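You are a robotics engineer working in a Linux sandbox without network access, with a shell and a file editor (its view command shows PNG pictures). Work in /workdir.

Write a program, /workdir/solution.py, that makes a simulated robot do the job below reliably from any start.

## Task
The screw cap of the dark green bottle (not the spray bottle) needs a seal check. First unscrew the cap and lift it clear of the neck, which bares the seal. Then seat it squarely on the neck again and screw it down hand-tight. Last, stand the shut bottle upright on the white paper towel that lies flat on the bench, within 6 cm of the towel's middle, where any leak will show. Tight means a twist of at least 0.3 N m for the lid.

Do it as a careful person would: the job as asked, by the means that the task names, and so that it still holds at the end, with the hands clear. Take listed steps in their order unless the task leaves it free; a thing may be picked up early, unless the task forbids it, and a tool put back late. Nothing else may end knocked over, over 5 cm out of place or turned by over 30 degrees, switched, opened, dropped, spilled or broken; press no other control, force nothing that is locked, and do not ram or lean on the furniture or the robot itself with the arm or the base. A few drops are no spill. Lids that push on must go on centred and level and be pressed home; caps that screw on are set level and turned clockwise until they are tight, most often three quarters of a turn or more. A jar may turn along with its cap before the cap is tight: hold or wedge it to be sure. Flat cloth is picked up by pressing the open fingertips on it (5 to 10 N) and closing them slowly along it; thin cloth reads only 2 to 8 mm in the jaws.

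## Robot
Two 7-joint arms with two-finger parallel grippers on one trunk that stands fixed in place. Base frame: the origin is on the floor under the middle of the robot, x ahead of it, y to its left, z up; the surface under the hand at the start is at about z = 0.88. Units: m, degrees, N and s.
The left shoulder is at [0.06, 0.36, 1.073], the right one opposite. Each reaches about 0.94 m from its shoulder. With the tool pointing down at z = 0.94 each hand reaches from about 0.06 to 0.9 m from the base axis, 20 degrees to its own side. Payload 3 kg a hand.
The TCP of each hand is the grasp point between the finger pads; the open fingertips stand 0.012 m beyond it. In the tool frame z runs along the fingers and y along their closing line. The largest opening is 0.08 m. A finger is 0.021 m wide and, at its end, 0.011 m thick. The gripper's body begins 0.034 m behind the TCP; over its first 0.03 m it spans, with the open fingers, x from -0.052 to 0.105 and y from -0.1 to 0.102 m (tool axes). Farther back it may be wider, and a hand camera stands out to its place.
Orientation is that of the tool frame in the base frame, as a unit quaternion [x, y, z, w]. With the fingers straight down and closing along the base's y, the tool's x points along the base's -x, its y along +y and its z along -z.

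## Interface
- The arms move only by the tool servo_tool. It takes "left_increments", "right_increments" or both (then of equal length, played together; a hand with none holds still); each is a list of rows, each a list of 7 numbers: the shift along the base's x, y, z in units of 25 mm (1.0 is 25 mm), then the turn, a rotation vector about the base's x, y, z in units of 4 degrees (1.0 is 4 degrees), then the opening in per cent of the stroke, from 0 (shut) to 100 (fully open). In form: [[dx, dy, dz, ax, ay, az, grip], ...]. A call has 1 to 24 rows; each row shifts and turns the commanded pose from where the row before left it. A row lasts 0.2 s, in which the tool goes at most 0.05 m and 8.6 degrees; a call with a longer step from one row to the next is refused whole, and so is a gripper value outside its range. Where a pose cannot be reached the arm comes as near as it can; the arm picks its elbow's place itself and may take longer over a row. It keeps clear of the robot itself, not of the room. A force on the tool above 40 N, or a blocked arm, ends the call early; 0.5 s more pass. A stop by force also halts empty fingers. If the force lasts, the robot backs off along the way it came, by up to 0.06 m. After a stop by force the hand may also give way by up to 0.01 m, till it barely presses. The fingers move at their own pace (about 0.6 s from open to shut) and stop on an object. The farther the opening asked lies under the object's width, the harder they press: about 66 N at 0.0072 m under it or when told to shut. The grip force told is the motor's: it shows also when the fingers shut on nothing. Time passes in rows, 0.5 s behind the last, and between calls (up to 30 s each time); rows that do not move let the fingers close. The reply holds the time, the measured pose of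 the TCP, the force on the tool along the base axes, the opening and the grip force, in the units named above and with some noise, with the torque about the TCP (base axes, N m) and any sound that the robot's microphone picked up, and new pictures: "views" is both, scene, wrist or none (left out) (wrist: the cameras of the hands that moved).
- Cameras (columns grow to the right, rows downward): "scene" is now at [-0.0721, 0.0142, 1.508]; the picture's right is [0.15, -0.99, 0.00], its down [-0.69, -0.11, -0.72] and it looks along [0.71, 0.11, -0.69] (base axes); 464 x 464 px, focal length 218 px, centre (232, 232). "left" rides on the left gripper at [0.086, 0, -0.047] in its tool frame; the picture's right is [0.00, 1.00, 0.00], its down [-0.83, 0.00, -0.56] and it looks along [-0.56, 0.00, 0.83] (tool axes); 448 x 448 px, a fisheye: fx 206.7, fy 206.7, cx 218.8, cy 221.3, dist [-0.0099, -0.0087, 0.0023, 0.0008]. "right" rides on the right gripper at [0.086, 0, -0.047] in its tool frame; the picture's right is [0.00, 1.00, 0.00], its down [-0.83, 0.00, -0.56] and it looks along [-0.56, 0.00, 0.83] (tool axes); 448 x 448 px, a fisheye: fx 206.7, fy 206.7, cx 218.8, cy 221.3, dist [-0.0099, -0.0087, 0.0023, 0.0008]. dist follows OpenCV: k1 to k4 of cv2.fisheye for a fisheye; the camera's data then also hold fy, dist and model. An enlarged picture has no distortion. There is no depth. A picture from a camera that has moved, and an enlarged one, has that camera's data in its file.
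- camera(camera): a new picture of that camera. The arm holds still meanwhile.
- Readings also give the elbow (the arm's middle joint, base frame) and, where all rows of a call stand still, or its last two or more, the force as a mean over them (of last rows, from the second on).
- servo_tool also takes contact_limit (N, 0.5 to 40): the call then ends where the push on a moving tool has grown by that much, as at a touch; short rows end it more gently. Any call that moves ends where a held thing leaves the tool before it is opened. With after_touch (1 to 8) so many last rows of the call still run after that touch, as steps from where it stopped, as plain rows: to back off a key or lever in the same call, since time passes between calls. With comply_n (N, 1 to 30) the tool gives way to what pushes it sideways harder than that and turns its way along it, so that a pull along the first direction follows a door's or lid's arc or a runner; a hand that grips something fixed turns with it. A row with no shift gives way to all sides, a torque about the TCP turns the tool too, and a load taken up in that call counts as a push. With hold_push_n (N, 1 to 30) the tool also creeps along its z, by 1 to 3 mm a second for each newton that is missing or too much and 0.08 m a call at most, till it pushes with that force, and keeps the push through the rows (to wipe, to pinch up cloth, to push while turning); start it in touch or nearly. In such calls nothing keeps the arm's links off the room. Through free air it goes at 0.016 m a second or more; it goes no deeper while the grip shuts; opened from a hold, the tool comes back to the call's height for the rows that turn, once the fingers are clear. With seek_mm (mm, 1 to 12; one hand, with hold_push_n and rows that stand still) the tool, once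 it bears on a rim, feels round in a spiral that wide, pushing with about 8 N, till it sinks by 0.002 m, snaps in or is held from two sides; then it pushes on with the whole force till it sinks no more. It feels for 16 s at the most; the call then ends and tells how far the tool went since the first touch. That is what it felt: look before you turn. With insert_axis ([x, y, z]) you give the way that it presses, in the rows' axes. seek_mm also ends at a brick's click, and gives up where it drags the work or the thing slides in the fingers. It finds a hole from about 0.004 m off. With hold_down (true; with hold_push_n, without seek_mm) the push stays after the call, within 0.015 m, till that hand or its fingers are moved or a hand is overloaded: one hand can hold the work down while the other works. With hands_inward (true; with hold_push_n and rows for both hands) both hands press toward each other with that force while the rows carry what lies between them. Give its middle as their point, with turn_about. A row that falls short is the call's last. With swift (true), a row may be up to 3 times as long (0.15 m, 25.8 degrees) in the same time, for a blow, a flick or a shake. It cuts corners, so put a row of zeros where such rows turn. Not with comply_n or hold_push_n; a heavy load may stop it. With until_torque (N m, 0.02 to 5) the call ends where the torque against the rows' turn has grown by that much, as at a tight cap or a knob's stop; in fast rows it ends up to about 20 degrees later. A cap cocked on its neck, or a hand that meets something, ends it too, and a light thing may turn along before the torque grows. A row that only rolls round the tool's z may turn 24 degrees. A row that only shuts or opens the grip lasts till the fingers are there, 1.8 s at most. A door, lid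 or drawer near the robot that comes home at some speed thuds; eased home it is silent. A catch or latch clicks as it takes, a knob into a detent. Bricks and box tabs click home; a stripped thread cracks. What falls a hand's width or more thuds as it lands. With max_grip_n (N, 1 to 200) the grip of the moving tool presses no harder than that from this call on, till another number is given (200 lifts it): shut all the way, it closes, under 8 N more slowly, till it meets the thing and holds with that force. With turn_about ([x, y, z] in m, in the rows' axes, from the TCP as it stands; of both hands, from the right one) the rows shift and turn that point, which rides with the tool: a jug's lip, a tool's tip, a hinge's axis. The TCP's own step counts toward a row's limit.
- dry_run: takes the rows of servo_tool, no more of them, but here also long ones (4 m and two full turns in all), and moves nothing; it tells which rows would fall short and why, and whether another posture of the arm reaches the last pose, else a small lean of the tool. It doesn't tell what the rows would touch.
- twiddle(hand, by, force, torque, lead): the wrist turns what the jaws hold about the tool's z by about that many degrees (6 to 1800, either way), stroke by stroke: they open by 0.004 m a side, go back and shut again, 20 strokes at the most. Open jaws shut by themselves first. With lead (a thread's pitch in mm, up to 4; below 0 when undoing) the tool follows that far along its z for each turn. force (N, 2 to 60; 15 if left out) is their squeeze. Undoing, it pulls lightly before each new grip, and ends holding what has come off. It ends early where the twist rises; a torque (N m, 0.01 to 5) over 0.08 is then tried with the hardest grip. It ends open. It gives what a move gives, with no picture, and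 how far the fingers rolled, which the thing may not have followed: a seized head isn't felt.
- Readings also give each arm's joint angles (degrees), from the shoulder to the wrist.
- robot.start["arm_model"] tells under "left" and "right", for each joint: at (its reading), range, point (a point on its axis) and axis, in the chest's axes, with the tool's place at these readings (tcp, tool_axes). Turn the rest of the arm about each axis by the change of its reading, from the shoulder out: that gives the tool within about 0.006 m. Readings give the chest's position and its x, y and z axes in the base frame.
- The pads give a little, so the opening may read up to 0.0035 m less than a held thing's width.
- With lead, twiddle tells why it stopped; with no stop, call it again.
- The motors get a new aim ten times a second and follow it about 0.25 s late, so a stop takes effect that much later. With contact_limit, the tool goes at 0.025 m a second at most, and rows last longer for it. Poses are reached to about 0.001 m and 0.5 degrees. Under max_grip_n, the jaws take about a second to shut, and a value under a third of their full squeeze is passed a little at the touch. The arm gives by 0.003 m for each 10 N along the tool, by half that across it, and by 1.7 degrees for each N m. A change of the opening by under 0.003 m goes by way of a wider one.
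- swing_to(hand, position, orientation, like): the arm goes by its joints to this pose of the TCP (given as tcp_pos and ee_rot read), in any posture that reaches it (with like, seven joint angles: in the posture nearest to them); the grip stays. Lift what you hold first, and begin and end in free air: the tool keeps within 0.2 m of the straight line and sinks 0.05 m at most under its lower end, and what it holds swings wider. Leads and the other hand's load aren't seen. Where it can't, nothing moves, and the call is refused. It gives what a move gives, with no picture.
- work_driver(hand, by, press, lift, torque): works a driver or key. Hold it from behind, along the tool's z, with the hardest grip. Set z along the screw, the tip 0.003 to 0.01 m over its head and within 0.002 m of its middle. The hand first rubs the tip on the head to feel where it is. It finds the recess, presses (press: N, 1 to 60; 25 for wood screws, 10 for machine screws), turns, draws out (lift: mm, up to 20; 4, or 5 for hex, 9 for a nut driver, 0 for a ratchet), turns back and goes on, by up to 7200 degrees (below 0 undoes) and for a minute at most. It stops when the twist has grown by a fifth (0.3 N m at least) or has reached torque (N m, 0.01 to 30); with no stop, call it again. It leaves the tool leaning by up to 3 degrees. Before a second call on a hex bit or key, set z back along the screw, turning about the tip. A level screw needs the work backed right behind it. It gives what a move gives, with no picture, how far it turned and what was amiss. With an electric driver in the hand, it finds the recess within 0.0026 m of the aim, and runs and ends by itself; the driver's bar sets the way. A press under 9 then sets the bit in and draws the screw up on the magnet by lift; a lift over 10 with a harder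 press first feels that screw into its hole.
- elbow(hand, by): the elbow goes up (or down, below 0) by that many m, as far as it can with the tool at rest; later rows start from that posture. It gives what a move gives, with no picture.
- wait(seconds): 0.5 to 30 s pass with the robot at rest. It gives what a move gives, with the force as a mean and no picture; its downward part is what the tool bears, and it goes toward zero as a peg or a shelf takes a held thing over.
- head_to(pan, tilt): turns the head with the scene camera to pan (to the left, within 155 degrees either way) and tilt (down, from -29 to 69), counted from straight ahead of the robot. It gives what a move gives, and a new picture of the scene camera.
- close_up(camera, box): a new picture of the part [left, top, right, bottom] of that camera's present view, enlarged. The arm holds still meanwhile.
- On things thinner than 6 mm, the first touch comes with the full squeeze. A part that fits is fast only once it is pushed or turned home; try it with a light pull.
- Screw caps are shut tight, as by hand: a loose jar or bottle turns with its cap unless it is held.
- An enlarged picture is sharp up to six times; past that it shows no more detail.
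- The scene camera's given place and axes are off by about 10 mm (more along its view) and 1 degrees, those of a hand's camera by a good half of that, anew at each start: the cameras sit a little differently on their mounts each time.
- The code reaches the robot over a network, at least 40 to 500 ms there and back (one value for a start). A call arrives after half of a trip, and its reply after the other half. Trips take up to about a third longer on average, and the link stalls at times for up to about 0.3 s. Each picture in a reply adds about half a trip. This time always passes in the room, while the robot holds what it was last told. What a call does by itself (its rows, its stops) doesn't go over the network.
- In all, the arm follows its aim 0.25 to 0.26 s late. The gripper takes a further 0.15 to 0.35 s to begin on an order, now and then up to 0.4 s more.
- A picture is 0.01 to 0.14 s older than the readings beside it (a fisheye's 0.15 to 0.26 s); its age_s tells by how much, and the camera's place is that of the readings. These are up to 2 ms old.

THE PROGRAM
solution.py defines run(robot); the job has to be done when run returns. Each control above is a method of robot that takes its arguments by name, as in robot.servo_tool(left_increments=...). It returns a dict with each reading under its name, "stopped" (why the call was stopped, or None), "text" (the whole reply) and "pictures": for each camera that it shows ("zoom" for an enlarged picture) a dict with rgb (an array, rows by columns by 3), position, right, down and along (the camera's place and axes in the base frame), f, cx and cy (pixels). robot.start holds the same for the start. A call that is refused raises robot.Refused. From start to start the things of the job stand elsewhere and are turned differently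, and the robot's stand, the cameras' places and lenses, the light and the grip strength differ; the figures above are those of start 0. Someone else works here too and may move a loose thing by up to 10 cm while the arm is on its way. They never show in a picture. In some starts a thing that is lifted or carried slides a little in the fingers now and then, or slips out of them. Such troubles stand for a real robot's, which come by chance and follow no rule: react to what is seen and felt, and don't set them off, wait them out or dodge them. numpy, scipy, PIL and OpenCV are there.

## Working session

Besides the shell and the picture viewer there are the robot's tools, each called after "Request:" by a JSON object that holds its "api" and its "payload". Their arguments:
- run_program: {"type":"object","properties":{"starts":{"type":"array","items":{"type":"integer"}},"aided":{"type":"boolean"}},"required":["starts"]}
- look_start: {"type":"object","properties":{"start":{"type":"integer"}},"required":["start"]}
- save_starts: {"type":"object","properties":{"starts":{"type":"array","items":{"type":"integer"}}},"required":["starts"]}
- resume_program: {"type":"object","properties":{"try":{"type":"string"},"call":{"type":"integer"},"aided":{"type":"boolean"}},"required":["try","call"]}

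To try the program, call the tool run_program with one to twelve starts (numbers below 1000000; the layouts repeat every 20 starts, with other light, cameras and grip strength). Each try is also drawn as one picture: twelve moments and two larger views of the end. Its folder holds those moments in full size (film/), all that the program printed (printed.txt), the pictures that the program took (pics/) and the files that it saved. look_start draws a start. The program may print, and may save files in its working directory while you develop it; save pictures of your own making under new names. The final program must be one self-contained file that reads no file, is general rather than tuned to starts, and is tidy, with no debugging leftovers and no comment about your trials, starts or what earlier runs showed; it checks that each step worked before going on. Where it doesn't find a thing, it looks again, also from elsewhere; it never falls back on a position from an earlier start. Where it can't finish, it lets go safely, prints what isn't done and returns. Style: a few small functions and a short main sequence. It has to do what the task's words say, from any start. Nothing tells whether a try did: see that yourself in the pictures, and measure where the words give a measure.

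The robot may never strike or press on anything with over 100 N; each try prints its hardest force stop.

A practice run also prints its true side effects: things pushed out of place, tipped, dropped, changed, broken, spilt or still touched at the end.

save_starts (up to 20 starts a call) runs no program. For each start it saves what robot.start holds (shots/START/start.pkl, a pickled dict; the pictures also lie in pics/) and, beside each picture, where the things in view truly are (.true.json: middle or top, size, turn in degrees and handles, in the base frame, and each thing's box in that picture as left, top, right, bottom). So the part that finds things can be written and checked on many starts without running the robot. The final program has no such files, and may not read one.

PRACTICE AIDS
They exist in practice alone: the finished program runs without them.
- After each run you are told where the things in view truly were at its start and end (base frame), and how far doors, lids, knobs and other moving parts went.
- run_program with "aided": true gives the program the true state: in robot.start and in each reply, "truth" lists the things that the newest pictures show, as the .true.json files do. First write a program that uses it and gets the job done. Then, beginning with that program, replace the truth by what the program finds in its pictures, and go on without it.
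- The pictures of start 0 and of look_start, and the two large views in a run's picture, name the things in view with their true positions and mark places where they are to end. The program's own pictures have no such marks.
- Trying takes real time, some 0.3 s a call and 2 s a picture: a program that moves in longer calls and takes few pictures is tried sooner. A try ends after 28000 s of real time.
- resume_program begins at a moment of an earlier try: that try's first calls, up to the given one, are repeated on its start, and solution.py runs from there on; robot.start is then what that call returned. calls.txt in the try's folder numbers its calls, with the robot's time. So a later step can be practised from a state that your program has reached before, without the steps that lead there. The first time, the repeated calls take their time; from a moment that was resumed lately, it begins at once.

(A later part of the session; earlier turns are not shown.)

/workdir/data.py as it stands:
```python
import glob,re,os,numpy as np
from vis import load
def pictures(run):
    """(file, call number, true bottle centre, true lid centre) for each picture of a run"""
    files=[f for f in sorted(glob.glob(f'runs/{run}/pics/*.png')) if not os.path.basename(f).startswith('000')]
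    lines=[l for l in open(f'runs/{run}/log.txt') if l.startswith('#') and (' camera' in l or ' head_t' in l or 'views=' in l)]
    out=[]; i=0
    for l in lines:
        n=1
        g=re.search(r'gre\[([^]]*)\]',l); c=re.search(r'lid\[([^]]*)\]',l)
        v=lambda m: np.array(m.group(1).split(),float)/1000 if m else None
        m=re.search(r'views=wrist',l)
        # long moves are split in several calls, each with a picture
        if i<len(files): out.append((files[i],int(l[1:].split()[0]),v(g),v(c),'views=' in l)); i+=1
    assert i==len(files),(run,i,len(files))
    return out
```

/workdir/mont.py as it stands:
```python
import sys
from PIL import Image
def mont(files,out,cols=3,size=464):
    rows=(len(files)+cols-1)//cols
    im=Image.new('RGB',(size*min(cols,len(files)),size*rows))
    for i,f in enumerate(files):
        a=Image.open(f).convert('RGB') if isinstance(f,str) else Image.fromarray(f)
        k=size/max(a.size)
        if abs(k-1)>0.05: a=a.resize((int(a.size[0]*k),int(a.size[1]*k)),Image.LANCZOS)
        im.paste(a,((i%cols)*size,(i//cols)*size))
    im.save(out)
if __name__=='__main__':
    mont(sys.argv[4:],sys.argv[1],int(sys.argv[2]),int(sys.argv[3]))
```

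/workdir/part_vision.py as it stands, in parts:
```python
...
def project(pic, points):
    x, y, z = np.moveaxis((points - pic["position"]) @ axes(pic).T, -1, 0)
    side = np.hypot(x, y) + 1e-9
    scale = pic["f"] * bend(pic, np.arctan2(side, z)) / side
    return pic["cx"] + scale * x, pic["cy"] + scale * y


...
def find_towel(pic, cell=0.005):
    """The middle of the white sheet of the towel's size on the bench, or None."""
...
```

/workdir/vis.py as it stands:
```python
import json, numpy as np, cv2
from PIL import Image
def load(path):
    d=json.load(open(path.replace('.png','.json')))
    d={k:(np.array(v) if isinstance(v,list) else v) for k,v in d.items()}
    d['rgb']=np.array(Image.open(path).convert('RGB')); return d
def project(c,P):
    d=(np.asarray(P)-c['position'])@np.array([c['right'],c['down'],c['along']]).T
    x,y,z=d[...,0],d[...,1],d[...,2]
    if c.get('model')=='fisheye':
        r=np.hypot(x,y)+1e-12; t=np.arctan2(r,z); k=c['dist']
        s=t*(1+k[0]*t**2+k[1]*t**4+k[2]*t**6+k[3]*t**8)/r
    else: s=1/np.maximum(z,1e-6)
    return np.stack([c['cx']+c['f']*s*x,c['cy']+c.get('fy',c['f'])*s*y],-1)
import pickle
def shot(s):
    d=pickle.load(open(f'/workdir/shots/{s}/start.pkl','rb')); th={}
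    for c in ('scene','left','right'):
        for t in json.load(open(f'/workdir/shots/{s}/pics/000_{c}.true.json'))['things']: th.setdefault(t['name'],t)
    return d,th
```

Request:
{"api": "run_program", "payload": {"starts": [13,14,15,16,17,18,19,20,21,22,23,24], "aided": true}}

```text
start 13: the program ran to its end; ended at 221 s after 117 calls; force stops 0; side effects: cleaner bottle tipped; sanding block was pushed out of place; buffing pad was pushed out of place; cleaner bottle was dropped, not set down; picture: runs/012_start13/film.png
truly, at the start (base frame, m): green cleaner bottle middle [0.614, -0.279, 0.971], turned 1.0 degrees; paper towel middle [0.802, -0.011, 0.886]; lid middle [0.614, -0.279, 1.058], turned 0.0 degrees; felt buffing pad middle [0.73, 0.24, 0.902], turned 0.0 degrees; wax tin lid middle [0.84, 0.14, 0.905], turned 0.0 degrees; hand brush middle [0.7, -0.35, 0.919], turned 88.0 degrees; tin of cue wax middle [0.84, 0.14, 0.892], turned 0.0 degrees
truly, at the end (base frame, m): green cleaner bottle middle [0.79, 0.284, 0.912], turned 30.0 degrees; paper towel middle [0.802, -0.011, 0.885]; felt buffing pad middle [0.679, 0.465, 0.902], turned -4.0 degrees; steel joint pin middle [0.82, 0.451, 0.926], turned 0.0 degrees; steel joint pin middle [0.82, 0.477, 0.926], turned 0.0 degrees; brass joint pin middle [0.82, 0.503, 0.926], turned 0.0 degrees; cork sanding block middle [0.748, 0.498, 0.893], turned 19.0 degrees; drilled pin block middle [0.82, 0.49, 0.894], turned 0.0 degrees; clamp jaw middle [0.656, 0.728, 1.012], turned to -0.9 degrees (shut -23.0, open 20.0); spring clamp middle [0.656, 0.727, 0.992], turned -67.0 degrees; clamp jaw middle [0.572, 0.724, 1.02], turned to -0.3 degrees (shut -25.0, open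 20.0); mixing cup middle [0.87, 0.32, 0.905], turned 0.0 degrees; spring clamp middle [0.572, 0.724, 0.996], turned -73.0 degrees; wooden shim middle [0.644, 0.752, 1.0], turned 0.0 degrees; chest catch middle [0.979, 0.65, 1.131], turned to 0.0 degrees (shut 0.0, open 80.0); wax tin lid middle [0.84, 0.14, 0.905], turned 0.0 degrees
truly, parts that move: clamp jaw turns from -23 (shut) to 20 (open) degrees: -0.9 at the start, -0.9 to -0.9 on the way, -0.9 at the end; clamp jaw turns from -25 (shut) to 20 (open) degrees: -0.3 at the start, -0.3 to -0.3 on the way, -0.3 at the end; three-wing lock knob turns from 0 (shut) to 120 (open) degrees: 0 at the start, 0 to 0 on the way, 0 at the end; clamp jaw turns from -23 (shut) to 20 (open) degrees: -0.9 at the start, -0.9 to -0.9 on the way, -0.9 at the end; kitchen scale tare button slides from 0 (shut) to 2 (open) mm: -0 at the start, -0 to -0 on the way, -0 at the end; hardener pump slides from 0 (shut) to 18 (open) mm: -0 at the start, -0 to -0 on the way, -0 at the end; isopropyl alcohol bottle trigger turns from 0 (shut) to 20 (open) degrees: -0 at the start, -0 to -0 on the way, -0 at the end; resin pump slides from 0 (shut) to 18 (open) mm: -0 at the start, -0 to -0 on the way, -0 at the end
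Not done: the bottle has slipped from the fingers

start 14: the program ran to its end; ended at 218 s after 115 calls; force stops 0; side effects: cleaner bottle tipped; sanding block was pushed out of place; buffing pad was pushed out of place; picture: runs/012_start14/film.png
truly, at the start (base frame, m): green cleaner bottle middle [0.599, -0.073, 0.971], turned 89.0 degrees; paper towel middle [0.802, 0.039, 0.886]; lid middle [0.599, -0.073, 1.058], turned 89.0 degrees; hand brush middle [0.7, -0.3, 0.919], turned 88.0 degrees; felt buffing pad middle [0.73, 0.29, 0.902], turned 0.0 degrees; wax tin lid middle [0.84, 0.19, 0.905], turned 0.0 degrees
truly, at the end (base frame, m): green cleaner bottle middle [0.709, 0.303, 0.912], turned -160.0 degrees; paper towel middle [0.802, 0.039, 0.886]; felt buffing pad middle [0.662, 0.521, 0.902], turned -3.0 degrees; cork sanding block middle [0.748, 0.504, 0.893], turned 19.0 degrees; steel joint pin middle [0.82, 0.501, 0.926], turned 0.0 degrees; steel joint pin middle [0.82, 0.527, 0.926], turned 0.0 degrees; brass joint pin middle [0.82, 0.553, 0.926], turned 0.0 degrees; drilled pin block middle [0.82, 0.54, 0.894], turned 0.0 degrees; clamp jaw middle [0.656, 0.778, 1.012], turned to -0.9 degrees (shut -23.0, open 20.0); clamp jaw middle [0.572, 0.774, 1.02], turned to -0.3 degrees (shut -25.0, open 20.0); spring clamp middle [0.656, 0.777, 0.992], turned -67.0 degrees; spring clamp middle [0.572, 0.774, 0.995], turned -73.0 degrees; mixing cup middle [0.87, 0.37, 0.905], turned 0.0 degrees; wooden shim middle [0.644, 0.802, 1.0], turned 0.0 degrees; lid middle [0.738, 0.221, 0.912], turned -160.0 degrees; hand brush middle [0.7, -0.3, 0.919], turned 88.0 degrees
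truly, parts that move: clamp jaw turns from -25 (shut) to 20 (open) degrees: -0.3 at the start, -0.3 to -0.3 on the way, -0.3 at the end; kitchen scale tare button slides from 0 (shut) to 2 (open) mm: -0 at the start, -0 to -0 on the way, -0 at the end; hardener pump slides from 0 (shut) to 18 (open) mm: -0 at the start, -0 to -0 on the way, -0 at the end; isopropyl alcohol bottle trigger turns from 0 (shut) to 20 (open) degrees: -0 at the start, -0 to -0 on the way, -0 at the end; resin pump slides from 0 (shut) to 18 (open) mm: -0 at the start, -0 to -0 on the way, -0 at the end; clamp jaw turns from -23 (shut) to 20 (open) degrees: -0.9 at the start, -0.9 to -0.9 on the way, -0.9 at the end; clamp jaw turns from -23 (shut) to 20 (open) degrees: -0.9 at the start, -0.9 to -0.9 on the way, -0.9 at the end; clamp jaw turns from -25 (shut) to 20 (open) degrees: -0.3 at the start, -0.3 to -0.3 on the way, -0.3 at the end
Not done: the bottle has slipped from the fingers

start 15: the program ran to its end; ended at 200 s after 92 calls; force stops 0; side effects: none; picture: runs/012_start15/film.png
truly, at the start (base frame, m): green cleaner bottle middle [0.581, -0.026, 0.971], turned -59.0 degrees; paper towel middle [0.752, 0.089, 0.886]; lid middle [0.581, -0.026, 1.058], turned -59.0 degrees; hand brush middle [0.65, -0.25, 0.919], turned 88.0 degrees
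truly, at the end (base frame, m): green cleaner bottle middle [0.751, 0.09, 0.972], turned -43.0 degrees; paper towel middle [0.752, 0.088, 0.885]; lid middle [0.751, 0.09, 1.059], turned -5.0 degrees; wax tin lid middle [0.79, 0.24, 0.905], turned 0.0 degrees; tin of cue wax middle [0.79, 0.24, 0.892], turned 0.0 degrees; hand brush middle [0.65, -0.25, 0.919], turned 88.0 degrees; felt buffing pad middle [0.68, 0.34, 0.902], turned 0.0 degrees; mixing cup middle [0.91, 0.11, 0.905], turned 0.0 degrees; kitchen scale tare button middle [0.764, -0.155, 0.899], slid to -0.0 (shut 0.0, open 0.002); hardener pump middle [1.028, 0.242, 1.043], slid to -0.0 (shut 0.0, open 0.018); kitchen scale middle [0.85, -0.1, 0.889], turned -90.0 degrees; mixing cup middle [0.98, 0.1, 0.905], turned 0.0 degrees; mixing cup middle [0.82, 0.42, 0.905], turned 0.0 degrees; resin pump middle [1.028, 0.368, 1.043], slid to -0.0 (shut 0.0, open 0.018); isopropyl alcohol bottle trigger middle [1.102, 0.08, 1.06], turned to -0.0 degrees (shut 0.0, open 20.0); cork sanding block middle [0.69, 0.47, 0.893], turned 75.0 degrees
truly, parts that move: kitchen scale tare button slides from 0 (shut) to 2 (open) mm: -0 at the start, -0 to -0 on the way, -0 at the end; hardener pump slides from 0 (shut) to 18 (open) mm: -0 at the start, -0 to -0 on the way, -0 at the end; isopropyl alcohol bottle trigger turns from 0 (shut) to 20 (open) degrees: -0 at the start, -0 to -0 on the way, -0 at the end; resin pump slides from 0 (shut) to 18 (open) mm: -0 at the start, -0 to -0 on the way, -0 at the end

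start 16: the program ran to its end; ended at 156 s after 69 calls; force stops 0; side effects: none; picture: runs/012_start16/film.png
truly, at the start (base frame, m): green cleaner bottle middle [0.485, 0.132, 0.971], turned -90.0 degrees; paper towel middle [0.752, 0.039, 0.886]; lid middle [0.485, 0.132, 1.058], turned -90.0 degrees; hand brush middle [0.65, -0.3, 0.919], turned 88.0 degrees; felt buffing pad middle [0.68, 0.29, 0.902], turned 0.0 degrees; cork sanding block middle [0.69, 0.42, 0.893], turned 75.0 degrees; steel joint pin middle [0.77, 0.501, 0.926], turned 0.0 degrees; steel joint pin middle [0.77, 0.527, 0.926], turned 0.0 degrees; mixing cup middle [0.82, 0.37, 0.905], turned 0.0 degrees; brass joint pin middle [0.77, 0.553, 0.926], turned 0.0 degrees; kitchen scale tare button middle [0.764, -0.205, 0.899], slid to -0.0 (shut 0.0, open 0.002); wax tin lid middle [0.79, 0.19, 0.905], turned 0.0 degrees; drilled pin block middle [0.77, 0.54, 0.894], turned 0.0 degrees; tin of cue wax middle [0.79, 0.19, 0.892], turned 0.0 degrees; kitchen scale middle [0.85, -0.15, 0.889], turned -90.0 degrees
truly, at the end (base frame, m): green cleaner bottle middle [0.75, 0.036, 0.972], turned -68.0 degrees; paper towel middle [0.752, 0.038, 0.885]; lid middle [0.75, 0.036, 1.059], turned -26.0 degrees; wax tin lid middle [0.79, 0.19, 0.905], turned 0.0 degrees; tin of cue wax middle [0.79, 0.19, 0.892], turned 0.0 degrees; hand brush middle [0.65, -0.3, 0.919], turned 88.0 degrees; mixing cup middle [0.91, 0.06, 0.905], turned 0.0 degrees; felt buffing pad middle [0.68, 0.29, 0.902], turned 0.0 degrees; kitchen scale tare button middle [0.764, -0.205, 0.899], slid to -0.0 (shut 0.0, open 0.002); hardener pump middle [1.028, 0.192, 1.043], slid to -0.0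 (shut 0.0, open 0.018); kitchen scale middle [0.85, -0.15, 0.889], turned -90.0 degrees; mixing cup middle [0.98, 0.05, 0.905], turned 0.0 degrees; mixing cup middle [0.82, 0.37, 0.905], turned 0.0 degrees; resin pump middle [1.028, 0.318, 1.043], slid to -0.0 (shut 0.0, open 0.018); isopropyl alcohol bottle trigger middle [1.102, 0.03, 1.06], turned to -0.0 degrees (shut 0.0, open 20.0); epoxy hardener bottle middle [1.05, 0.192, 0.946], turned 90.0 degrees
truly, parts that move: kitchen scale tare button slides from 0 (shut) to 2 (open) mm: -0 at the start, -0 to -0 on the way, -0 at the end; clamp jaw turns from -25 (shut) to 20 (open) degrees: -0.3 at the start, -0.3 to -0.3 on the way, -0.3 at the end; clamp jaw turns from -23 (shut) to 20 (open) degrees: -0.9 at the start, -0.9 to -0.9 on the way, -0.9 at the end; hardener pump slides from 0 (shut) to 18 (open) mm: -0 at the start, -0 to -0 on the way, -0 at the end; isopropyl alcohol bottle trigger turns from 0 (shut) to 20 (open) degrees: -0 at the start, -0 to -0 on the way, -0 at the end; resin pump slides from 0 (shut) to 18 (open) mm: -0 at the start, -0 to -0 on the way, -0 at the end

start 17: the program ran to its end; ended at 168 s after 92 calls; force stops 0; side effects: cleaner bottle tipped; buffing pad was pushed out of place; sanding block was pushed out of place; mix cup was pushed out of place; picture: runs/012_start17/film.png
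truly, at the start (base frame, m): green cleaner bottle middle [0.425, 0.028, 0.971], turned -97.0 degrees; paper towel middle [0.752, 0.039, 0.886]; lid middle [0.425, 0.028, 1.058], turned -97.0 degrees; hand brush middle [0.65, -0.3, 0.919], turned 88.0 degrees; felt buffing pad middle [0.68, 0.29, 0.902], turned 0.0 degrees; wax tin lid middle [0.79, 0.19, 0.905], turned 0.0 degrees; cork sanding block middle [0.69, 0.42, 0.893], turned 75.0 degrees; tin of cue wax middle [0.79, 0.19, 0.892], turned 0.0 degrees
truly, at the end (base frame, m): green cleaner bottle middle [0.745, 0.279, 0.911], turned 63.0 degrees; paper towel middle [0.752, 0.038, 0.885]; felt buffing pad middle [0.622, 0.506, 0.902], turned -3.0 degrees; steel joint pin middle [0.77, 0.501, 0.926], turned 0.0 degrees; steel joint pin middle [0.77, 0.527, 0.926], turned 0.0 degrees; cork sanding block middle [0.697, 0.521, 0.893], turned 20.0 degrees; brass joint pin middle [0.77, 0.553, 0.926], turned 0.0 degrees; drilled pin block middle [0.77, 0.54, 0.894], turned 0.0 degrees; clamp jaw middle [0.606, 0.778, 1.012], turned to -0.9 degrees (shut -23.0, open 20.0); spring clamp middle [0.606, 0.777, 0.992], turned -67.0 degrees; clamp jaw middle [0.522, 0.774, 1.02], turned to -0.4 degrees (shut -25.0, open 20.0); spring clamp middle [0.522, 0.774, 0.996], turned -73.0 degrees; wooden shim middle [0.594, 0.802, 1.0], turned 0.0 degrees; chest catch middle [0.929, 0.7, 1.131], turned to 0.0 degrees (shut 0.0, open 80.0); wax tin lid middle [0.79, 0.19, 0.905], turned 0.0 degrees; wooden mixing stick middle [0.939, 0.504, 0.953], turned -149.0 degrees
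truly, parts that move: clamp jaw turns from -25 (shut) to 20 (open) degrees: -0.3 at the start, -0.4 to -0.3 on the way, -0.4 at the end; clamp jaw turns from -23 (shut) to 20 (open) degrees: -0.9 at the start, -0.9 to -0.9 on the way, -0.9 at the end; kitchen scale tare button slides from 0 (shut) to 2 (open) mm: -0 at the start, -0 to -0 on the way, -0 at the end; hardener pump slides from 0 (shut) to 18 (open) mm: -0 at the start, -0 to -0 on the way, -0 at the end; isopropyl alcohol bottle trigger turns from 0 (shut) to 20 (open) degrees: -0 at the start, -0 to -0 on the way, -0 at the end; resin pump slides from 0 (shut) to 18 (open) mm: -0 at the start, -0 to -0 on the way, -0 at the end; clamp jaw turns from -23 (shut) to 20 (open) degrees: -0.9 at the start, -0.9 to -0.9 on the way, -0.9 at the end; chest catch turns from 0 (shut) to 80 (open) degrees: 0 at the start, 0 to 0 on the way, 0 at the end
Not done: the bottle has slipped from the fingers

start 18: the program ran to its end; ended at 178 s after 92 calls; force stops 0; side effects: cleaner bottle tipped; buffing pad was pushed out of place; sanding block was pushed out of place; picture: runs/012_start18/film.png
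truly, at the start (base frame, m): green cleaner bottle middle [0.514, 0.125, 0.971], turned -40.0 degrees; paper towel middle [0.752, 0.039, 0.886]; lid middle [0.514, 0.125, 1.058], turned -40.0 degrees; hand brush middle [0.65, -0.3, 0.919], turned 88.0 degrees; felt buffing pad middle [0.68, 0.29, 0.902], turned 0.0 degrees; cork sanding block middle [0.69, 0.42, 0.893], turned 75.0 degrees; steel joint pin middle [0.77, 0.501, 0.926], turned 0.0 degrees; steel joint pin middle [0.77, 0.527, 0.926], turned 0.0 degrees; brass joint pin middle [0.77, 0.553, 0.926], turned 0.0 degrees; mixing cup middle [0.82, 0.37, 0.905], turned 0.0 degrees
truly, at the end (base frame, m): green cleaner bottle middle [0.651, 0.364, 0.912], turned 32.0 degrees; paper towel middle [0.752, 0.038, 0.885]; felt buffing pad middle [0.611, 0.527, 0.902], turned -6.0 degrees; cork sanding block middle [0.698, 0.504, 0.893], turned 20.0 degrees; steel joint pin middle [0.77, 0.501, 0.926], turned 0.0 degrees; steel joint pin middle [0.77, 0.527, 0.926], turned 0.0 degrees; brass joint pin middle [0.77, 0.553, 0.926], turned 0.0 degrees; drilled pin block middle [0.77, 0.54, 0.894], turned 0.0 degrees; clamp jaw middle [0.606, 0.778, 1.012], turned to -0.9 degrees (shut -23.0, open 20.0); clamp jaw middle [0.522, 0.774, 1.02], turned to -0.3 degrees (shut -25.0, open 20.0); lid middle [0.697, 0.29, 0.912], turned 32.0 degrees; spring clamp middle [0.606, 0.777, 0.992], turned -67.0 degrees; spring clamp middle [0.522, 0.774, 0.995], turned -73.0 degrees; mixing cup middle [0.82, 0.37, 0.905], turned 0.0 degrees; wax tin lid middle [0.79, 0.19, 0.905], turned 0.0 degrees; tin of cue wax middle [0.79, 0.19, 0.892], turned 0.0 degrees
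truly, parts that move: clamp jaw turns from -25 (shut) to 20 (open) degrees: -0.3 at the start, -0.3 to -0.3 on the way, -0.3 at the end; readout unit button slides from 0 (shut) to 2 (open) mm: -0 at the start, -0 to -0 on the way, -0 at the end; clamp jaw turns from -23 (shut) to 20 (open) degrees: -0.9 at the start, -0.9 to -0.9 on the way, -0.9 at the end; kitchen scale tare button slides from 0 (shut) to 2 (open) mm: -0 at the start, -0 to -0 on the way, -0 at the end; hardener pump slides from 0 (shut) to 18 (open) mm: -0 at the start, -0 to -0 on the way, -0 at the end; isopropyl alcohol bottle trigger turns from 0 (shut) to 20 (open) degrees: -0 at the start, -0 to -0 on the way, -0 at the end; resin pump slides from 0 (shut) to 18 (open) mm: -0 at the start, -0 to -0 on the way, -0 at the end; clamp jaw turns from -23 (shut) to 20 (open) degrees: -0.9 at the start, -0.9 to -0.9 on the way, -0.9 at the end
Not done: the bottle has slipped from the fingers

start 19: the program ran to its end; ended at 168 s after 94 calls; force stops 0; side effects: cleaner bottle tipped; buffing pad was pushed out of place; sanding block was pushed out of place; cleaner bottle was dropped, not set down; picture: runs/012_start19/film.png
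truly, at the start (base frame, m): green cleaner bottle middle [0.485, -0.016, 0.971], turned -81.0 degrees; paper towel middle [0.802, -0.011, 0.886]; lid middle [0.485, -0.016, 1.058], turned -81.0 degrees; hand brush middle [0.7, -0.35, 0.919], turned 88.0 degrees; felt buffing pad middle [0.73, 0.24, 0.902], turned 0.0 degrees; cork sanding block middle [0.74, 0.37, 0.893], turned 75.0 degrees
truly, at the end (base frame, m): green cleaner bottle middle [0.425, -0.01, 0.911], turned 55.0 degrees; paper towel middle [0.802, -0.012, 0.885]; felt buffing pad middle [0.637, 0.464, 0.902], turned -4.0 degrees; cork sanding block middle [0.749, 0.421, 0.893], turned 43.0 degrees; steel joint pin middle [0.82, 0.451, 0.926], turned 0.0 degrees; steel joint pin middle [0.82, 0.477, 0.926], turned 0.0 degrees; brass joint pin middle [0.82, 0.503, 0.926], turned 0.0 degrees; drilled pin block middle [0.82, 0.49, 0.894], turned 0.0 degrees; clamp jaw middle [0.656, 0.728, 1.012], turned to -0.9 degrees (shut -23.0, open 20.0); clamp jaw middle [0.572, 0.724, 1.02], turned to -0.3 degrees (shut -25.0, open 20.0); spring clamp middle [0.656, 0.727, 0.992], turned -67.0 degrees; spring clamp middle [0.572, 0.724, 0.995], turned -73.0 degrees; mixing cup middle [0.87, 0.32, 0.905], turned 0.0 degrees; lid middle [0.495, -0.061, 0.913], turned 56.0 degrees; wooden shim middle [0.644, 0.752, 1.0], turned 0.0 degrees; wax tin lid middle [0.84, 0.14, 0.905], turned 0.0 degrees
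truly, parts that move: clamp jaw turns from -25 (shut) to 20 (open) degrees: -0.3 at the start, -0.3 to -0.3 on the way, -0.3 at the end; three-wing lock knob turns from 0 (shut) to 120 (open) degrees: 0 at the start, 0 to 0 on the way, 0 at the end; clamp jaw turns from -23 (shut) to 20 (open) degrees: -0.9 at the start, -0.9 to -0.9 on the way, -0.9 at the end; kitchen scale tare button slides from 0 (shut) to 2 (open) mm: -0 at the start, -0 to -0 on the way, -0 at the end; hardener pump slides from 0 (shut) to 18 (open) mm: -0 at the start, -0 to -0 on the way, -0 at the end; isopropyl alcohol bottle trigger turns from 0 (shut) to 20 (open) degrees: -0 at the start, -0 to -0 on the way, -0 at the end; resin pump slides from 0 (shut) to 18 (open) mm: -0 at the start, -0 to -0 on the way, -0 at the end; clamp jaw turns from -23 (shut) to 20 (open) degrees: -0.9 at the start, -0.9 to -0.9 on the way, -0.9 at the end
Not done: the bottle has slipped from the fingers

start 20: the program ran to its end; ended at 202 s after 100 calls; force stops 0; side effects: none; picture: runs/012_start20/film.png
truly, at the start (base frame, m): green cleaner bottle middle [0.469, 0.013, 0.971], turned -45.0 degrees; paper towel middle [0.702, -0.011, 0.886]; lid middle [0.469, 0.013, 1.058], turned -45.0 degrees; hand brush middle [0.6, -0.35, 0.919], turned 88.0 degrees; felt buffing pad middle [0.63, 0.24, 0.902], turned 0.0 degrees; cork sanding block middle [0.64, 0.37, 0.893], turned 75.0 degrees; wax tin lid middle [0.74, 0.14, 0.905], turned 0.0 degrees; steel joint pin middle [0.72, 0.451, 0.926], turned 0.0 degrees; mixing cup middle [0.77, 0.32, 0.905], turned 0.0 degrees; tin of cue wax middle [0.74, 0.14, 0.892], turned 0.0 degrees; steel joint pin middle [0.72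, 0.477, 0.926], turned 0.0 degrees; kitchen scale middle [0.8, -0.2, 0.889], turned -90.0 degrees; brass joint pin middle [0.72, 0.503, 0.926], turned 0.0 degrees; pliers middle [0.737, -0.442, 0.888], turned 70.0 degrees; drilled pin block middle [0.72, 0.49, 0.894], turned 0.0 degrees
truly, at the end (base frame, m): green cleaner bottle middle [0.697, -0.016, 0.972], turned -10.0 degrees; paper towel middle [0.702, -0.013, 0.885]; lid middle [0.697, -0.016, 1.059], turned 31.0 degrees; wax tin lid middle [0.74, 0.14, 0.905], turned 0.0 degrees; tin of cue wax middle [0.74, 0.14, 0.892], turned 0.0 degrees; hand brush middle [0.6, -0.35, 0.919], turned 88.0 degrees; mixing cup middle [0.86, 0.01, 0.905], turned 0.0 degrees; kitchen scale tare button middle [0.714, -0.255, 0.899], slid to -0.0 (shut 0.0, open 0.002); felt buffing pad middle [0.628, 0.243, 0.902], turned 1.0 degrees; hardener pump middle [0.978, 0.142, 1.043], slid to -0.0 (shut 0.0, open 0.018); kitchen scale middle [0.8, -0.2, 0.889], turned -90.0 degrees; mixing cup middle [0.93, 0.0, 0.905], turned 0.0 degrees; mixing cup middle [0.77, 0.32, 0.905], turned 0.0 degrees; resin pump middle [0.978, 0.268, 1.043], slid to -0.0 (shut 0.0, open 0.018); isopropyl alcohol bottle trigger middle [1.052, -0.02, 1.06], turned to -0.0 degrees (shut 0.0, open 20.0); epoxy hardener bottle middle [1.0, 0.142, 0.946], turned 90.0 degrees
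truly, parts that move: clamp jaw turns from -25 (shut) to 20 (open) degrees: -0.3 at the start, -0.3 to -0.3 on the way, -0.3 at the end; clamp jaw turns from -23 (shut) to 20 (open) degrees: -0.9 at the start, -0.9 to -0.9 on the way, -0.9 at the end; three-wing lock knob turns from 0 (shut) to 120 (open) degrees: 0 at the start, 0 to 0 on the way, 0 at the end; cross slide slides from 0 (shut) to 8 (open) mm: -0 at the start, -0 to -0 on the way, -0 at the end; kitchen scale tare button slides from 0 (shut) to 2 (open) mm: -0 at the start, -0 to -0 on the way, -0 at the end; hardener pump slides from 0 (shut) to 18 (open) mm: -0 at the start, -0 to -0 on the way, -0 at the end; isopropyl alcohol bottle trigger turns from 0 (shut) to 20 (open) degrees: -0 at the start, -0 to -0 on the way, -0 at the end; resin pump slides from 0 (shut) to 18 (open) mm: -0 at the start, -0 to -0 on the way, -0 at the end

start 21: the program ran to its end; ended at 149 s after 68 calls; force stops 0; side effects: none; picture: runs/012_start21/film.png
truly, at the start (base frame, m): green cleaner bottle middle [0.541, -0.086, 0.971], turned -170.0 degrees; paper towel middle [0.702, -0.011, 0.886]; lid middle [0.541, -0.086, 1.058], turned -170.0 degrees; hand brush middle [0.6, -0.35, 0.919], turned 88.0 degrees; wax tin lid middle [0.74, 0.14, 0.905], turned 0.0 degrees; felt buffing pad middle [0.63, 0.24, 0.902], turned 0.0 degrees; tin of cue wax middle [0.74, 0.14, 0.892], turned 0.0 degrees; kitchen scale tare button middle [0.714, -0.255, 0.899], slid to -0.0 (shut 0.0, open 0.002); mixing cup middle [0.77, 0.32, 0.905], turned 0.0 degrees; cork sanding block middle [0.64, 0.37, 0.893], turned 75.0 degrees; hardener pump middle [0.978, 0.142, 1.043], slid to -0.0 (shut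 0.0, open 0.018); resin pump middle [0.978, 0.268, 1.043], slid to -0.0 (shut 0.0, open 0.018); kitchen scale middle [0.8, -0.2, 0.889], turned -90.0 degrees; paper towel roll sheet middle [1.032, 0.18, 1.303]; pliers middle [0.737, -0.442, 0.888], turned 70.0 degrees; mixing cup middle [0.86, 0.01, 0.905], turned 0.0 degrees
truly, at the end (base frame, m): green cleaner bottle middle [0.708, -0.013, 0.972], turned -157.0 degrees; paper towel middle [0.702, -0.012, 0.885]; lid middle [0.708, -0.013, 1.059], turned -115.0 degrees; wax tin lid middle [0.74, 0.14, 0.905], turned 0.0 degrees; tin of cue wax middle [0.74, 0.14, 0.892], turned 0.0 degrees; hand brush middle [0.6, -0.35, 0.919], turned 88.0 degrees; mixing cup middle [0.86, 0.01, 0.905], turned 0.0 degrees; felt buffing pad middle [0.63, 0.24, 0.902], turned 0.0 degrees; kitchen scale tare button middle [0.714, -0.255, 0.899], slid to -0.0 (shut 0.0, open 0.002); hardener pump middle [0.978, 0.142, 1.043], slid to -0.0 (shut 0.0, open 0.018); kitchen scale middle [0.8, -0.2, 0.889], turned -90.0 degrees; mixing cup middle [0.93, 0.0, 0.905], turned 0.0 degrees; mixing cup middle [0.77, 0.32, 0.905], turned 0.0 degrees; resin pump middle [0.978, 0.268, 1.043], slid to -0.0 (shut 0.0, open 0.018); isopropyl alcohol bottle trigger middle [1.052, -0.02, 1.06], turned to -0.0 degrees (shut 0.0, open 20.0); epoxy hardener bottle middle [1.0, 0.142, 0.946], turned 90.0 degrees
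truly, parts that move: kitchen scale tare button slides from 0 (shut) to 2 (open) mm: -0 at the start, -0 to -0 on the way, -0 at the end; hardener pump slides from 0 (shut) to 18 (open) mm: -0 at the start, -0 to -0 on the way, -0 at the end; resin pump slides from 0 (shut) to 18 (open) mm: -0 at the start, -0 to -0 on the way, -0 at the end; clamp jaw turns from -25 (shut) to 20 (open) degrees: -0.3 at the start, -0.3 to -0.3 on the way, -0.3 at the end; clamp jaw turns from -23 (shut) to 20 (open) degrees: -0.9 at the start, -0.9 to -0.9 on the way, -0.9 at the end; cross slide slides from 0 (shut) to 8 (open) mm: -0 at the start, -0 to -0 on the way, -0 at the end; isopropyl alcohol bottle trigger turns from 0 (shut) to 20 (open) degrees: -0 at the start, -0 to -0 on the way, -0 at the end

start 22: the program ran to its end; ended at 163 s after 92 calls; force stops 0; side effects: cleaner bottle tipped; buffing pad was pushed out of place; sanding block was pushed out of place; picture: runs/012_start22/film.png
truly, at the start (base frame, m): green cleaner bottle middle [0.451, -0.071, 0.971], turned 173.0 degrees; paper towel middle [0.802, 0.039, 0.886]; lid middle [0.451, -0.071, 1.058], turned 173.0 degrees; hand brush middle [0.7, -0.3, 0.919], turned 88.0 degrees; felt buffing pad middle [0.73, 0.29, 0.902], turned 0.0 degrees
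truly, at the end (base frame, m): green cleaner bottle middle [0.701, 0.311, 0.912], turned -167.0 degrees; paper towel middle [0.802, 0.037, 0.885]; felt buffing pad middle [0.671, 0.526, 0.902], turned -13.0 degrees; steel joint pin middle [0.82, 0.501, 0.926], turned 0.0 degrees; steel joint pin middle [0.82, 0.527, 0.926], turned 0.0 degrees; cork sanding block middle [0.748, 0.535, 0.893], turned 18.0 degrees; brass joint pin middle [0.82, 0.553, 0.926], turned 0.0 degrees; drilled pin block middle [0.82, 0.54, 0.894], turned 0.0 degrees; clamp jaw middle [0.656, 0.778, 1.012], turned to -0.9 degrees (shut -23.0, open 20.0); clamp jaw middle [0.572, 0.774, 1.02], turned to -0.3 degrees (shut -25.0, open 20.0); spring clamp middle [0.656, 0.777, 0.992], turned -67.0 degrees; spring clamp middle [0.572, 0.774, 0.995], turned -73.0 degrees; mixing cup middle [0.87, 0.37, 0.905], turned 0.0 degrees; wooden shim middle [0.644, 0.802, 1.0], turned 0.0 degrees; lid middle [0.72, 0.226, 0.912], turned -166.0 degrees; chest catch middle [0.979, 0.7, 1.131], turned to 0.0 degrees (shut 0.0, open 80.0)
truly, parts that move: clamp jaw turns from -25 (shut) to 20 (open) degrees: -0.3 at the start, -0.3 to -0.3 on the way, -0.3 at the end; kitchen scale tare button slides from 0 (shut) to 2 (open) mm: -0 at the start, -0 to -0 on the way, -0 at the end; hardener pump slides from 0 (shut) to 18 (open) mm: -0 at the start, -0 to -0 on the way, -0 at the end; isopropyl alcohol bottle trigger turns from 0 (shut) to 20 (open) degrees: -0 at the start, -0 to -0 on the way, -0 at the end; resin pump slides from 0 (shut) to 18 (open) mm: -0 at the start, -0 to -0 on the way, -0 at the end; clamp jaw turns from -23 (shut) to 20 (open) degrees: -0.9 at the start, -0.9 to -0.9 on the way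, -0.9 at the end; clamp jaw turns from -23 (shut) to 20 (open) degrees: -0.9 at the start, -0.9 to -0.9 on the way, -0.9 at the end; clamp jaw turns from -25 (shut) to 20 (open) degrees: -0.3 at the start, -0.3 to -0.3 on the way, -0.3 at the end
Not done: the bottle has slipped from the fingers

start 23: the program ran to its end; ended at 188 s after 92 calls; force stops 0; side effects: cleaner bottle tipped; buffing pad was pushed out of place; sanding block was pushed out of place; picture: runs/012_start23/film.png
truly, at the start (base frame, m): green cleaner bottle middle [0.549, -0.138, 0.971], turned -44.0 degrees; paper towel middle [0.802, 0.039, 0.886]; lid middle [0.549, -0.138, 1.058], turned -44.0 degrees; hand brush middle [0.7, -0.3, 0.919], turned 88.0 degrees; felt buffing pad middle [0.73, 0.29, 0.902], turned 0.0 degrees
truly, at the end (base frame, m): green cleaner bottle middle [0.703, 0.374, 0.912], turned 18.0 degrees; paper towel middle [0.801, 0.038, 0.885]; felt buffing pad middle [0.66, 0.525, 0.902], turned -2.0 degrees; cork sanding block middle [0.747, 0.501, 0.893], turned 20.0 degrees; steel joint pin middle [0.82, 0.501, 0.926], turned 0.0 degrees; steel joint pin middle [0.82, 0.527, 0.926], turned 0.0 degrees; brass joint pin middle [0.82, 0.553, 0.926], turned 0.0 degrees; lid middle [0.73, 0.291, 0.912], turned 18.0 degrees; drilled pin block middle [0.82, 0.54, 0.894], turned 0.0 degrees; mixing cup middle [0.87, 0.37, 0.905], turned 0.0 degrees; clamp jaw middle [0.656, 0.778, 1.012], turned to -0.9 degrees (shut -23.0, open 20.0); clamp jaw middle [0.572, 0.774, 1.02], turned to -0.3 degrees (shut -25.0, open 20.0); spring clamp middle [0.656, 0.777, 0.992], turned -67.0 degrees; spring clamp middle [0.572, 0.774, 0.995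], turned -73.0 degrees; wooden shim middle [0.644, 0.802, 1.0], turned 0.0 degrees; wooden mixing stick middle [0.989, 0.465, 0.953], turned -30.0 degrees
truly, parts that move: clamp jaw turns from -25 (shut) to 20 (open) degrees: -0.3 at the start, -0.3 to -0.3 on the way, -0.3 at the end; kitchen scale tare button slides from 0 (shut) to 2 (open) mm: -0 at the start, -0 to -0 on the way, -0 at the end; hardener pump slides from 0 (shut) to 18 (open) mm: -0 at the start, -0 to -0 on the way, -0 at the end; isopropyl alcohol bottle trigger turns from 0 (shut) to 20 (open) degrees: -0 at the start, -0 to -0 on the way, -0 at the end; resin pump slides from 0 (shut) to 18 (open) mm: -0 at the start, -0 to -0 on the way, -0 at the end; clamp jaw turns from -23 (shut) to 20 (open) degrees: -0.9 at the start, -0.9 to -0.9 on the way, -0.9 at the end; clamp jaw turns from -23 (shut) to 20 (open) degrees: -0.9 at the start, -0.9 to -0.9 on the way, -0.9 at the end; clamp jaw turns from -25 (shut) to 20 (open) degrees: -0.3 at the start, -0.3 to -0.3 on the way, -0.3 at the end
Not done: the bottle has slipped from the fingers

start 24: the program ran to its end; ended at 184 s after 92 calls; force stops 0; side effects: none; picture: runs/012_start24/film.png
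truly, at the start (base frame, m): green cleaner bottle middle [0.411, 0.218, 0.971], turned -134.0 degrees; paper towel middle [0.702, 0.089, 0.886]; lid middle [0.411, 0.218, 1.058], turned -134.0 degrees; cork sanding block middle [0.64, 0.47, 0.893], turned 75.0 degrees; felt buffing pad middle [0.63, 0.34, 0.902], turned 0.0 degrees; steel joint pin middle [0.72, 0.551, 0.926], turned 0.0 degrees; steel joint pin middle [0.72, 0.577, 0.926], turned 0.0 degrees; hand brush middle [0.6, -0.25, 0.919], turned 88.0 degrees; brass joint pin middle [0.72, 0.603, 0.926], turned 0.0 degrees; mixing cup middle [0.77, 0.42, 0.905], turned 0.0 degrees; drilled pin block middle [0.72, 0.59, 0.894], turned 0.0 degrees; clamp jaw middle [0.472, 0.824, 1.02], turned to -0.3 degrees (shut -25.0, open 20.0); clamp jaw middle [0.556, 0.828, 1.012], turned to -0.9 degrees (shut -23.0, open 20.0)
truly, at the end (base frame, m): green cleaner bottle middle [0.7, 0.08, 0.972], turned -116.0 degrees; paper towel middle [0.702, 0.087, 0.885]; lid middle [0.7, 0.081, 1.059], turned -70.0 degrees; wax tin lid middle [0.74, 0.24, 0.905], turned 0.0 degrees; tin of cue wax middle [0.74, 0.24, 0.892], turned 0.0 degrees; hand brush middle [0.6, -0.25, 0.919], turned 88.0 degrees; mixing cup middle [0.86, 0.11, 0.905], turned 0.0 degrees; kitchen scale tare button middle [0.714, -0.155, 0.899], slid to -0.0 (shut 0.0, open 0.002); felt buffing pad middle [0.63, 0.34, 0.902], turned 0.0 degrees; hardener pump middle [0.978, 0.242, 1.043], slid to -0.0 (shut 0.0, open 0.018); kitchen scale middle [0.8, -0.1, 0.889], turned -90.0 degrees; mixing cup middle [0.93, 0.1, 0.905], turned 0.0 degrees; mixing cup middle [0.77, 0.42, 0.905], turned 0.0 degrees; resin pump middle [0.978, 0.368, 1.043],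 slid to -0.0 (shut 0.0, open 0.018); isopropyl alcohol bottle trigger middle [1.052, 0.08, 1.06], turned to -0.0 degrees (shut 0.0, open 20.0); epoxy hardener bottle middle [1.0, 0.242, 0.946], turned 90.0 degrees
truly, parts that move: clamp jaw turns from -25 (shut) to 20 (open) degrees: -0.3 at the start, -0.3 to -0.3 on the way, -0.3 at the end; clamp jaw turns from -23 (shut) to 20 (open) degrees: -0.9 at the start, -0.9 to -0.9 on the way, -0.9 at the end; kitchen scale tare button slides from 0 (shut) to 2 (open) mm: -0 at the start, -0 to -0 on the way, -0 at the end; hardener pump slides from 0 (shut) to 18 (open) mm: -0 at the start, -0 to -0 on the way, -0 at the end; isopropyl alcohol bottle trigger turns from 0 (shut) to 20 (open) degrees: -0 at the start, -0 to -0 on the way, -0 at the end; resin pump slides from 0 (shut) to 18 (open) mm: -0 at the start, -0 to -0 on the way, -0 at the end
```

```bash
cd /workdir && ./lg 012_start22 52 95 170
```

```text
#52 108s L p[451.2 -72.6 955.1] F[-0.8 -1.0 -0.1] T[-0.01 -0.03 0.02] o79.7/0 w15 
#53 109s L p[451.4 -73.1 971.1] F[-0.1 -0.3 -0.6] T[-0.01 -0.07 0.02] o79.7/0 w17 
#54 111s L p[451.4 -73.1 971.0] F[-0.4 -0.6 -0.5] T[0.01 -0.02 -0.02] o60.8/67 w17 
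#55 113s L p[452.0 -72.9 1010.6] F[-0.6 0.2 -0.7] T[0.01 0.00 0.03] o60.8/67 w21  gre[452 -72 1011] y175.0 t0 lid[452 -72 1098] y-149.0 t0
#56 114s L p[502.4 -56.2 1010.2] F[-0.5 0.2 -1.0] T[0.00 0.00 0.02] o60.8/67 w23  gre[502 -55 1011] y178.0 t0 lid[502 -55 1098] y-146.0 t0
#57 116s L p[550.5 -41.2 1009.3] F[-0.4 0.2 -0.8] T[0.00 0.01 0.01] o60.8/67 w24  gre[550 -40 1010] y-179.0 t0 lid[550 -40 1097] y-142.0 t0
#58 117s L p[601.0 -24.4 1010.1] F[0.0 0.7 -0.5] T[0.01 -0.01 0.00] o60.8/67 w26  gre[601 -24 1011] y-175.0 t0 lid[601 -24 1098] y-139.0 t0
#59 118s L p[649.8 -8.4 1009.7] F[0.2 0.9 -0.8] T[-0.02 0.00 0.05] o60.8/67 w27  gre[650 -8 1010] y-172.0 t0 lid[650 -8 1097] y-136.0 t0
#60 120s L p[699.9 6.2 1009.6] F[0.2 0.1 -0.9] T[0.01 0.01 0.00] o60.8/66 w29  gre[699 7 1010] y-169.0 t0 lid[699 7 1097] y-132.0 t0
#61 121s L p[750.7 21.8 1008.8] F[-0.3 0.1 -0.8] T[-0.01 0.02 0.01] o60.8/67 w32  gre[750 23 1009] y-165.0 t0 lid[750 22 1096] y-129.0 t0
#62 122s L p[798.0 36.4 1012.1] F[0.0 0.2 -0.2] T[0.01 0.01 0.02] o60.8/67 w35  gre[797 37 1012] y-162.0 t1 lid[798 37 1100] y-126.0 t1
#63 125s L p[798.6 36.0 971.4] F[0.4 0.9 0.1] T[0.01 -0.01 -0.03] o60.8/67 w32 cl=4 >> stopped in row 2: touch gre[798 37 972] y-162.0 t0 lid[799 36 1059] y-126.0 t0
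#64 127s L p[798.6 36.0 971.4] F[1.0 0.6 0.3] T[-0.02 0.01 0.01] o79.8/0 w32 
   carry True
#65 128s R p[719.5 -134.2 1211.6] F[-0.6 0.2 1.1] T[-0.01 0.00 0.00] o79.8/0 w-10 
#66 cam right gre[798 38 972] y-162.0 t0 lid[798 38 1059] y-126.0 t0
   find_towel [0.68  0.495 0.88 ]
#67 129s L p[798.8 36.3 971.0] F[0.8 0.4 0.0] T[0.00 -0.01 0.03] o79.8/0 w32 
#68 130s L p[798.9 36.2 969.9] F[-0.3 0.4 -1.0] T[-0.04 -0.04 0.01] o79.8/0 w32 
#69 133s L p[798.9 36.1 970.0] F[-0.1 0.0 0.0] T[0.01 0.01 -0.04] o61.2/67 w32 
#70 134s L p[796.7 36.6 1009.0] F[-0.2 -0.1 0.1] T[-0.02 -0.02 0.03] o61.2/67 w35  gre[796 38 1011] y-162.0 t0 lid[796 38 1098] y-126.0 t0
#71 136s L p[784.8 95.0 1009.5] F[-0.5 -0.5 -0.8] T[0.00 0.01 0.02] o61.2/66 w35  gre[784 96 1012] y-162.0 t0 lid[784 96 1099] y-126.0 t0
#72 137s L p[770.7 150.6 1007.7] F[0.2 0.1 -0.9] T[0.00 0.02 -0.02] o61.2/67 w35  gre[770 152 1010] y-162.0 t0 lid[770 152 1097] y-126.0 t0
#73 139s L p[754.6 207.1 1006.6] F[0.3 -0.5 0.5] T[0.04 0.02 -0.06] o61.2/67 w36  gre[753 209 1009] y-162.0 t0 lid[753 209 1096] y-126.0 t0
#74 140s L p[739.3 267.1 1007.9] F[-0.2 0.2 -1.2] T[0.00 0.02 0.02] o61.2/67 w37  gre[738 269 1010] y-162.0 t0 lid[738 269 1097] y-126.0 t0
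#75 142s L p[725.6 322.8 1007.1] F[0.7 0.0 -0.9] T[0.02 -0.01 -0.03] o61.2/67 w38  gre[725 324 1009] y-162.0 t0 lid[725 324 1097] y-126.0 t0
#76 143s L p[712.8 380.2 1008.4] F[-0.3 0.3 -1.0] T[-0.04 -0.01 0.02] o61.2/67 w39  gre[712 382 1011] y-162.0 t0 lid[712 382 1098] y-126.0 t0
#77 144s L p[697.8 437.5 1009.4] F[0.1 -1.8 3.3] T[-0.01 -0.03 -0.01] o61.2/67 w40  gre[697 439 1012] y-162.0 t0 lid[697 439 1099] y-126.0 t0
#78 146s L p[686.2 482.2 1010.7] F[0.4 0.8 0.5] T[-0.03 0.05 0.01] o61.2/67 w41  >> the left wrist leant on something, up to 24 N | stops so far: 1 | stopped in row 4: th
#79 147s L p[687.0 481.0 1009.6] F[-0.2 -0.5 0.9] T[-0.03 0.01 -0.03] o61.2/67 w41 cl=4 >> the left wrist leant on something, up to 25 N | stops so far: 1 | stopped in ro
#80 149s L p[686.6 480.8 1009.8] F[-0.9 -0.1 0.0] T[-0.03 0.02 -0.01] o80.0/0 w40  >> the left wrist leant on something, up to 12 N | heard: thud | stops so far: 1 gre[70
   carry True
#81 150s R p[682.7 -1.7 1212.1] F[-0.8 -0.2 -0.8] T[0.00 0.03 0.00] o79.8/0 w0  >> right hand out of reach, approached as far as the arm can: row 5 (row 5: the arm is str
#82 cam right gre[701 311 912] y-167.0 t90 lid[720 226 912] y-166.0 t90
   find_towel [0.8   0.035 0.88 ]
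#83 152s L p[686.7 480.9 1009.6] F[0.2 0.3 0.0] T[-0.03 0.01 0.03] o80.0/0 w40  >> the left wrist leant on something, up to 19 N | stops so far: 1
#84 154s L p[688.0 471.3 1015.9] F[0.5 0.1 -0.3] T[0.03 0.01 -0.01] o80.0/0 w40  >> the left wrist leant on something, up to 42 N | hardest press of base, trunk or arm so
#85 156s L p[687.9 471.3 1015.8] F[0.1 1.0 0.5] T[0.01 0.01 -0.02] o0.2/51 w40  >> hardest press of base, trunk or arm so far: 40 N | stops so far: 2
#86 158s L p[687.9 471.3 1015.9] F[-0.5 0.2 -0.2] T[0.02 -0.04 0.03] o80.2/0 w40  >> hardest press of base, trunk or arm so far: 40 N | stops so far: 2
   carry False
Not done: the bottle has slipped from the fingers
#87 cam left gre[701 311 912] y-167.0 t90 lid[720 226 912] y-166.0 t90
#88 cam right gre[701 311 912] y-167.0 t90 lid[720 226 912] y-166.0 t90
#89 cam scene gre[701 311 912] y-167.0 t90 lid[720 226 912] y-166.0 t90
#90 159s R p[681.8 -1.7 1213.8] F[0.4 0.3 0.4] T[-0.01 -0.01 0.01] o79.8/0 w0  >> right hand out of reach, approached as far as the arm can: row 1 (row 1: the arm is stre
#91 160s L p[671.2 489.5 1020.5] F[-0.3 1.3 0.6] T[-0.01 0.00 0.01] o80.2/0 w40  >> the left wrist leant on something, up to 33 N | hardest press of base, trunk or arm so
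#92 162s L p[670.8 489.5 1160.7] F[0.0 0.3 -0.3] T[0.00 0.02 0.00] o80.2/0 w54  >> the left wrist leant on something, up to 10 N | hardest press of base, trunk or arm so 
```

```bash
cd /workdir && for s in 13 14 15 16 17 18 19 20 21 22 23 24; do echo "$s: $(grep find_towel runs/012_start$s/log.txt | sed 's/   find_towel//; s/ 0.88 *//' | tr -d '\n') $(grep '^turned' runs/012_start$s/log.txt | tr '\n' ' ')"; done; cat > t6.py <<'E'
from data import *; import part_vision as V, cv2
from mont import mont
ims=[]
for s,n in ((22,66),):
    f=[p for p in pictures(f'012_start{s}') if p[1]==n][0][0]; p=load(f); w=V.find_towel(p); print(w,V.FITS)
    im=p['rgb'].copy(); c,r=V.project(p,w); cv2.circle(im,(int(c),int(r)),8,(255,0,0),2); ims.append(im)
mont(ims,'m.png',2,600)
E
python t6.py
```

```text
13:  [0.795 0.005] [ 0.8   -0.015 ] [0.69 0.49] [ 0.805 -0.015 ] turned 267.6 
14:  [0.815 0.05 ] [0.805 0.04 ] [0.67  0.495] [0.81 0.04] turned 269.0 
15:  [0.76 0.11] [0.75 0.09] [0.745 0.08 ] turned 268.3 
16:  [0.705 0.03 ] [0.75  0.035] [0.75 0.03] turned 253.6 
17:  [0.745 0.05 ] [0.76  0.035] [0.65  0.495] [0.76  0.035] turned 266.5 
18:  [0.755 0.035] [0.75  0.035] [0.61  0.495] [0.75  0.035] turned 257.4 
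19:  [0.825 0.   ] [ 0.8   -0.015 ] [0.66  0.495] [ 0.8   -0.015 ] turned 269.3 
20:  [0.71  0.005] [ 0.7  -0.01 ] [0.635 0.495] [ 0.7   -0.015 ] [ 0.7   -0.015 ] turned 266.7 
21:  [ 0.75  -0.015 ] [ 0.705 -0.01  ] [ 0.705 -0.02  ] turned 265.8 
22:  [0.815 0.04 ] [0.8   0.035] [0.68  0.495] [0.8   0.035] turned 267.2 
23:  [0.82  0.045] [0.805 0.04 ] [0.67  0.495] [0.805 0.04 ] turned 266.2 
24:  [0.7   0.085] [0.705 0.085] [0.7   0.075] turned 264.5 
[0.685 0.495 0.88 ] [np.float32(0.7314578)]
```

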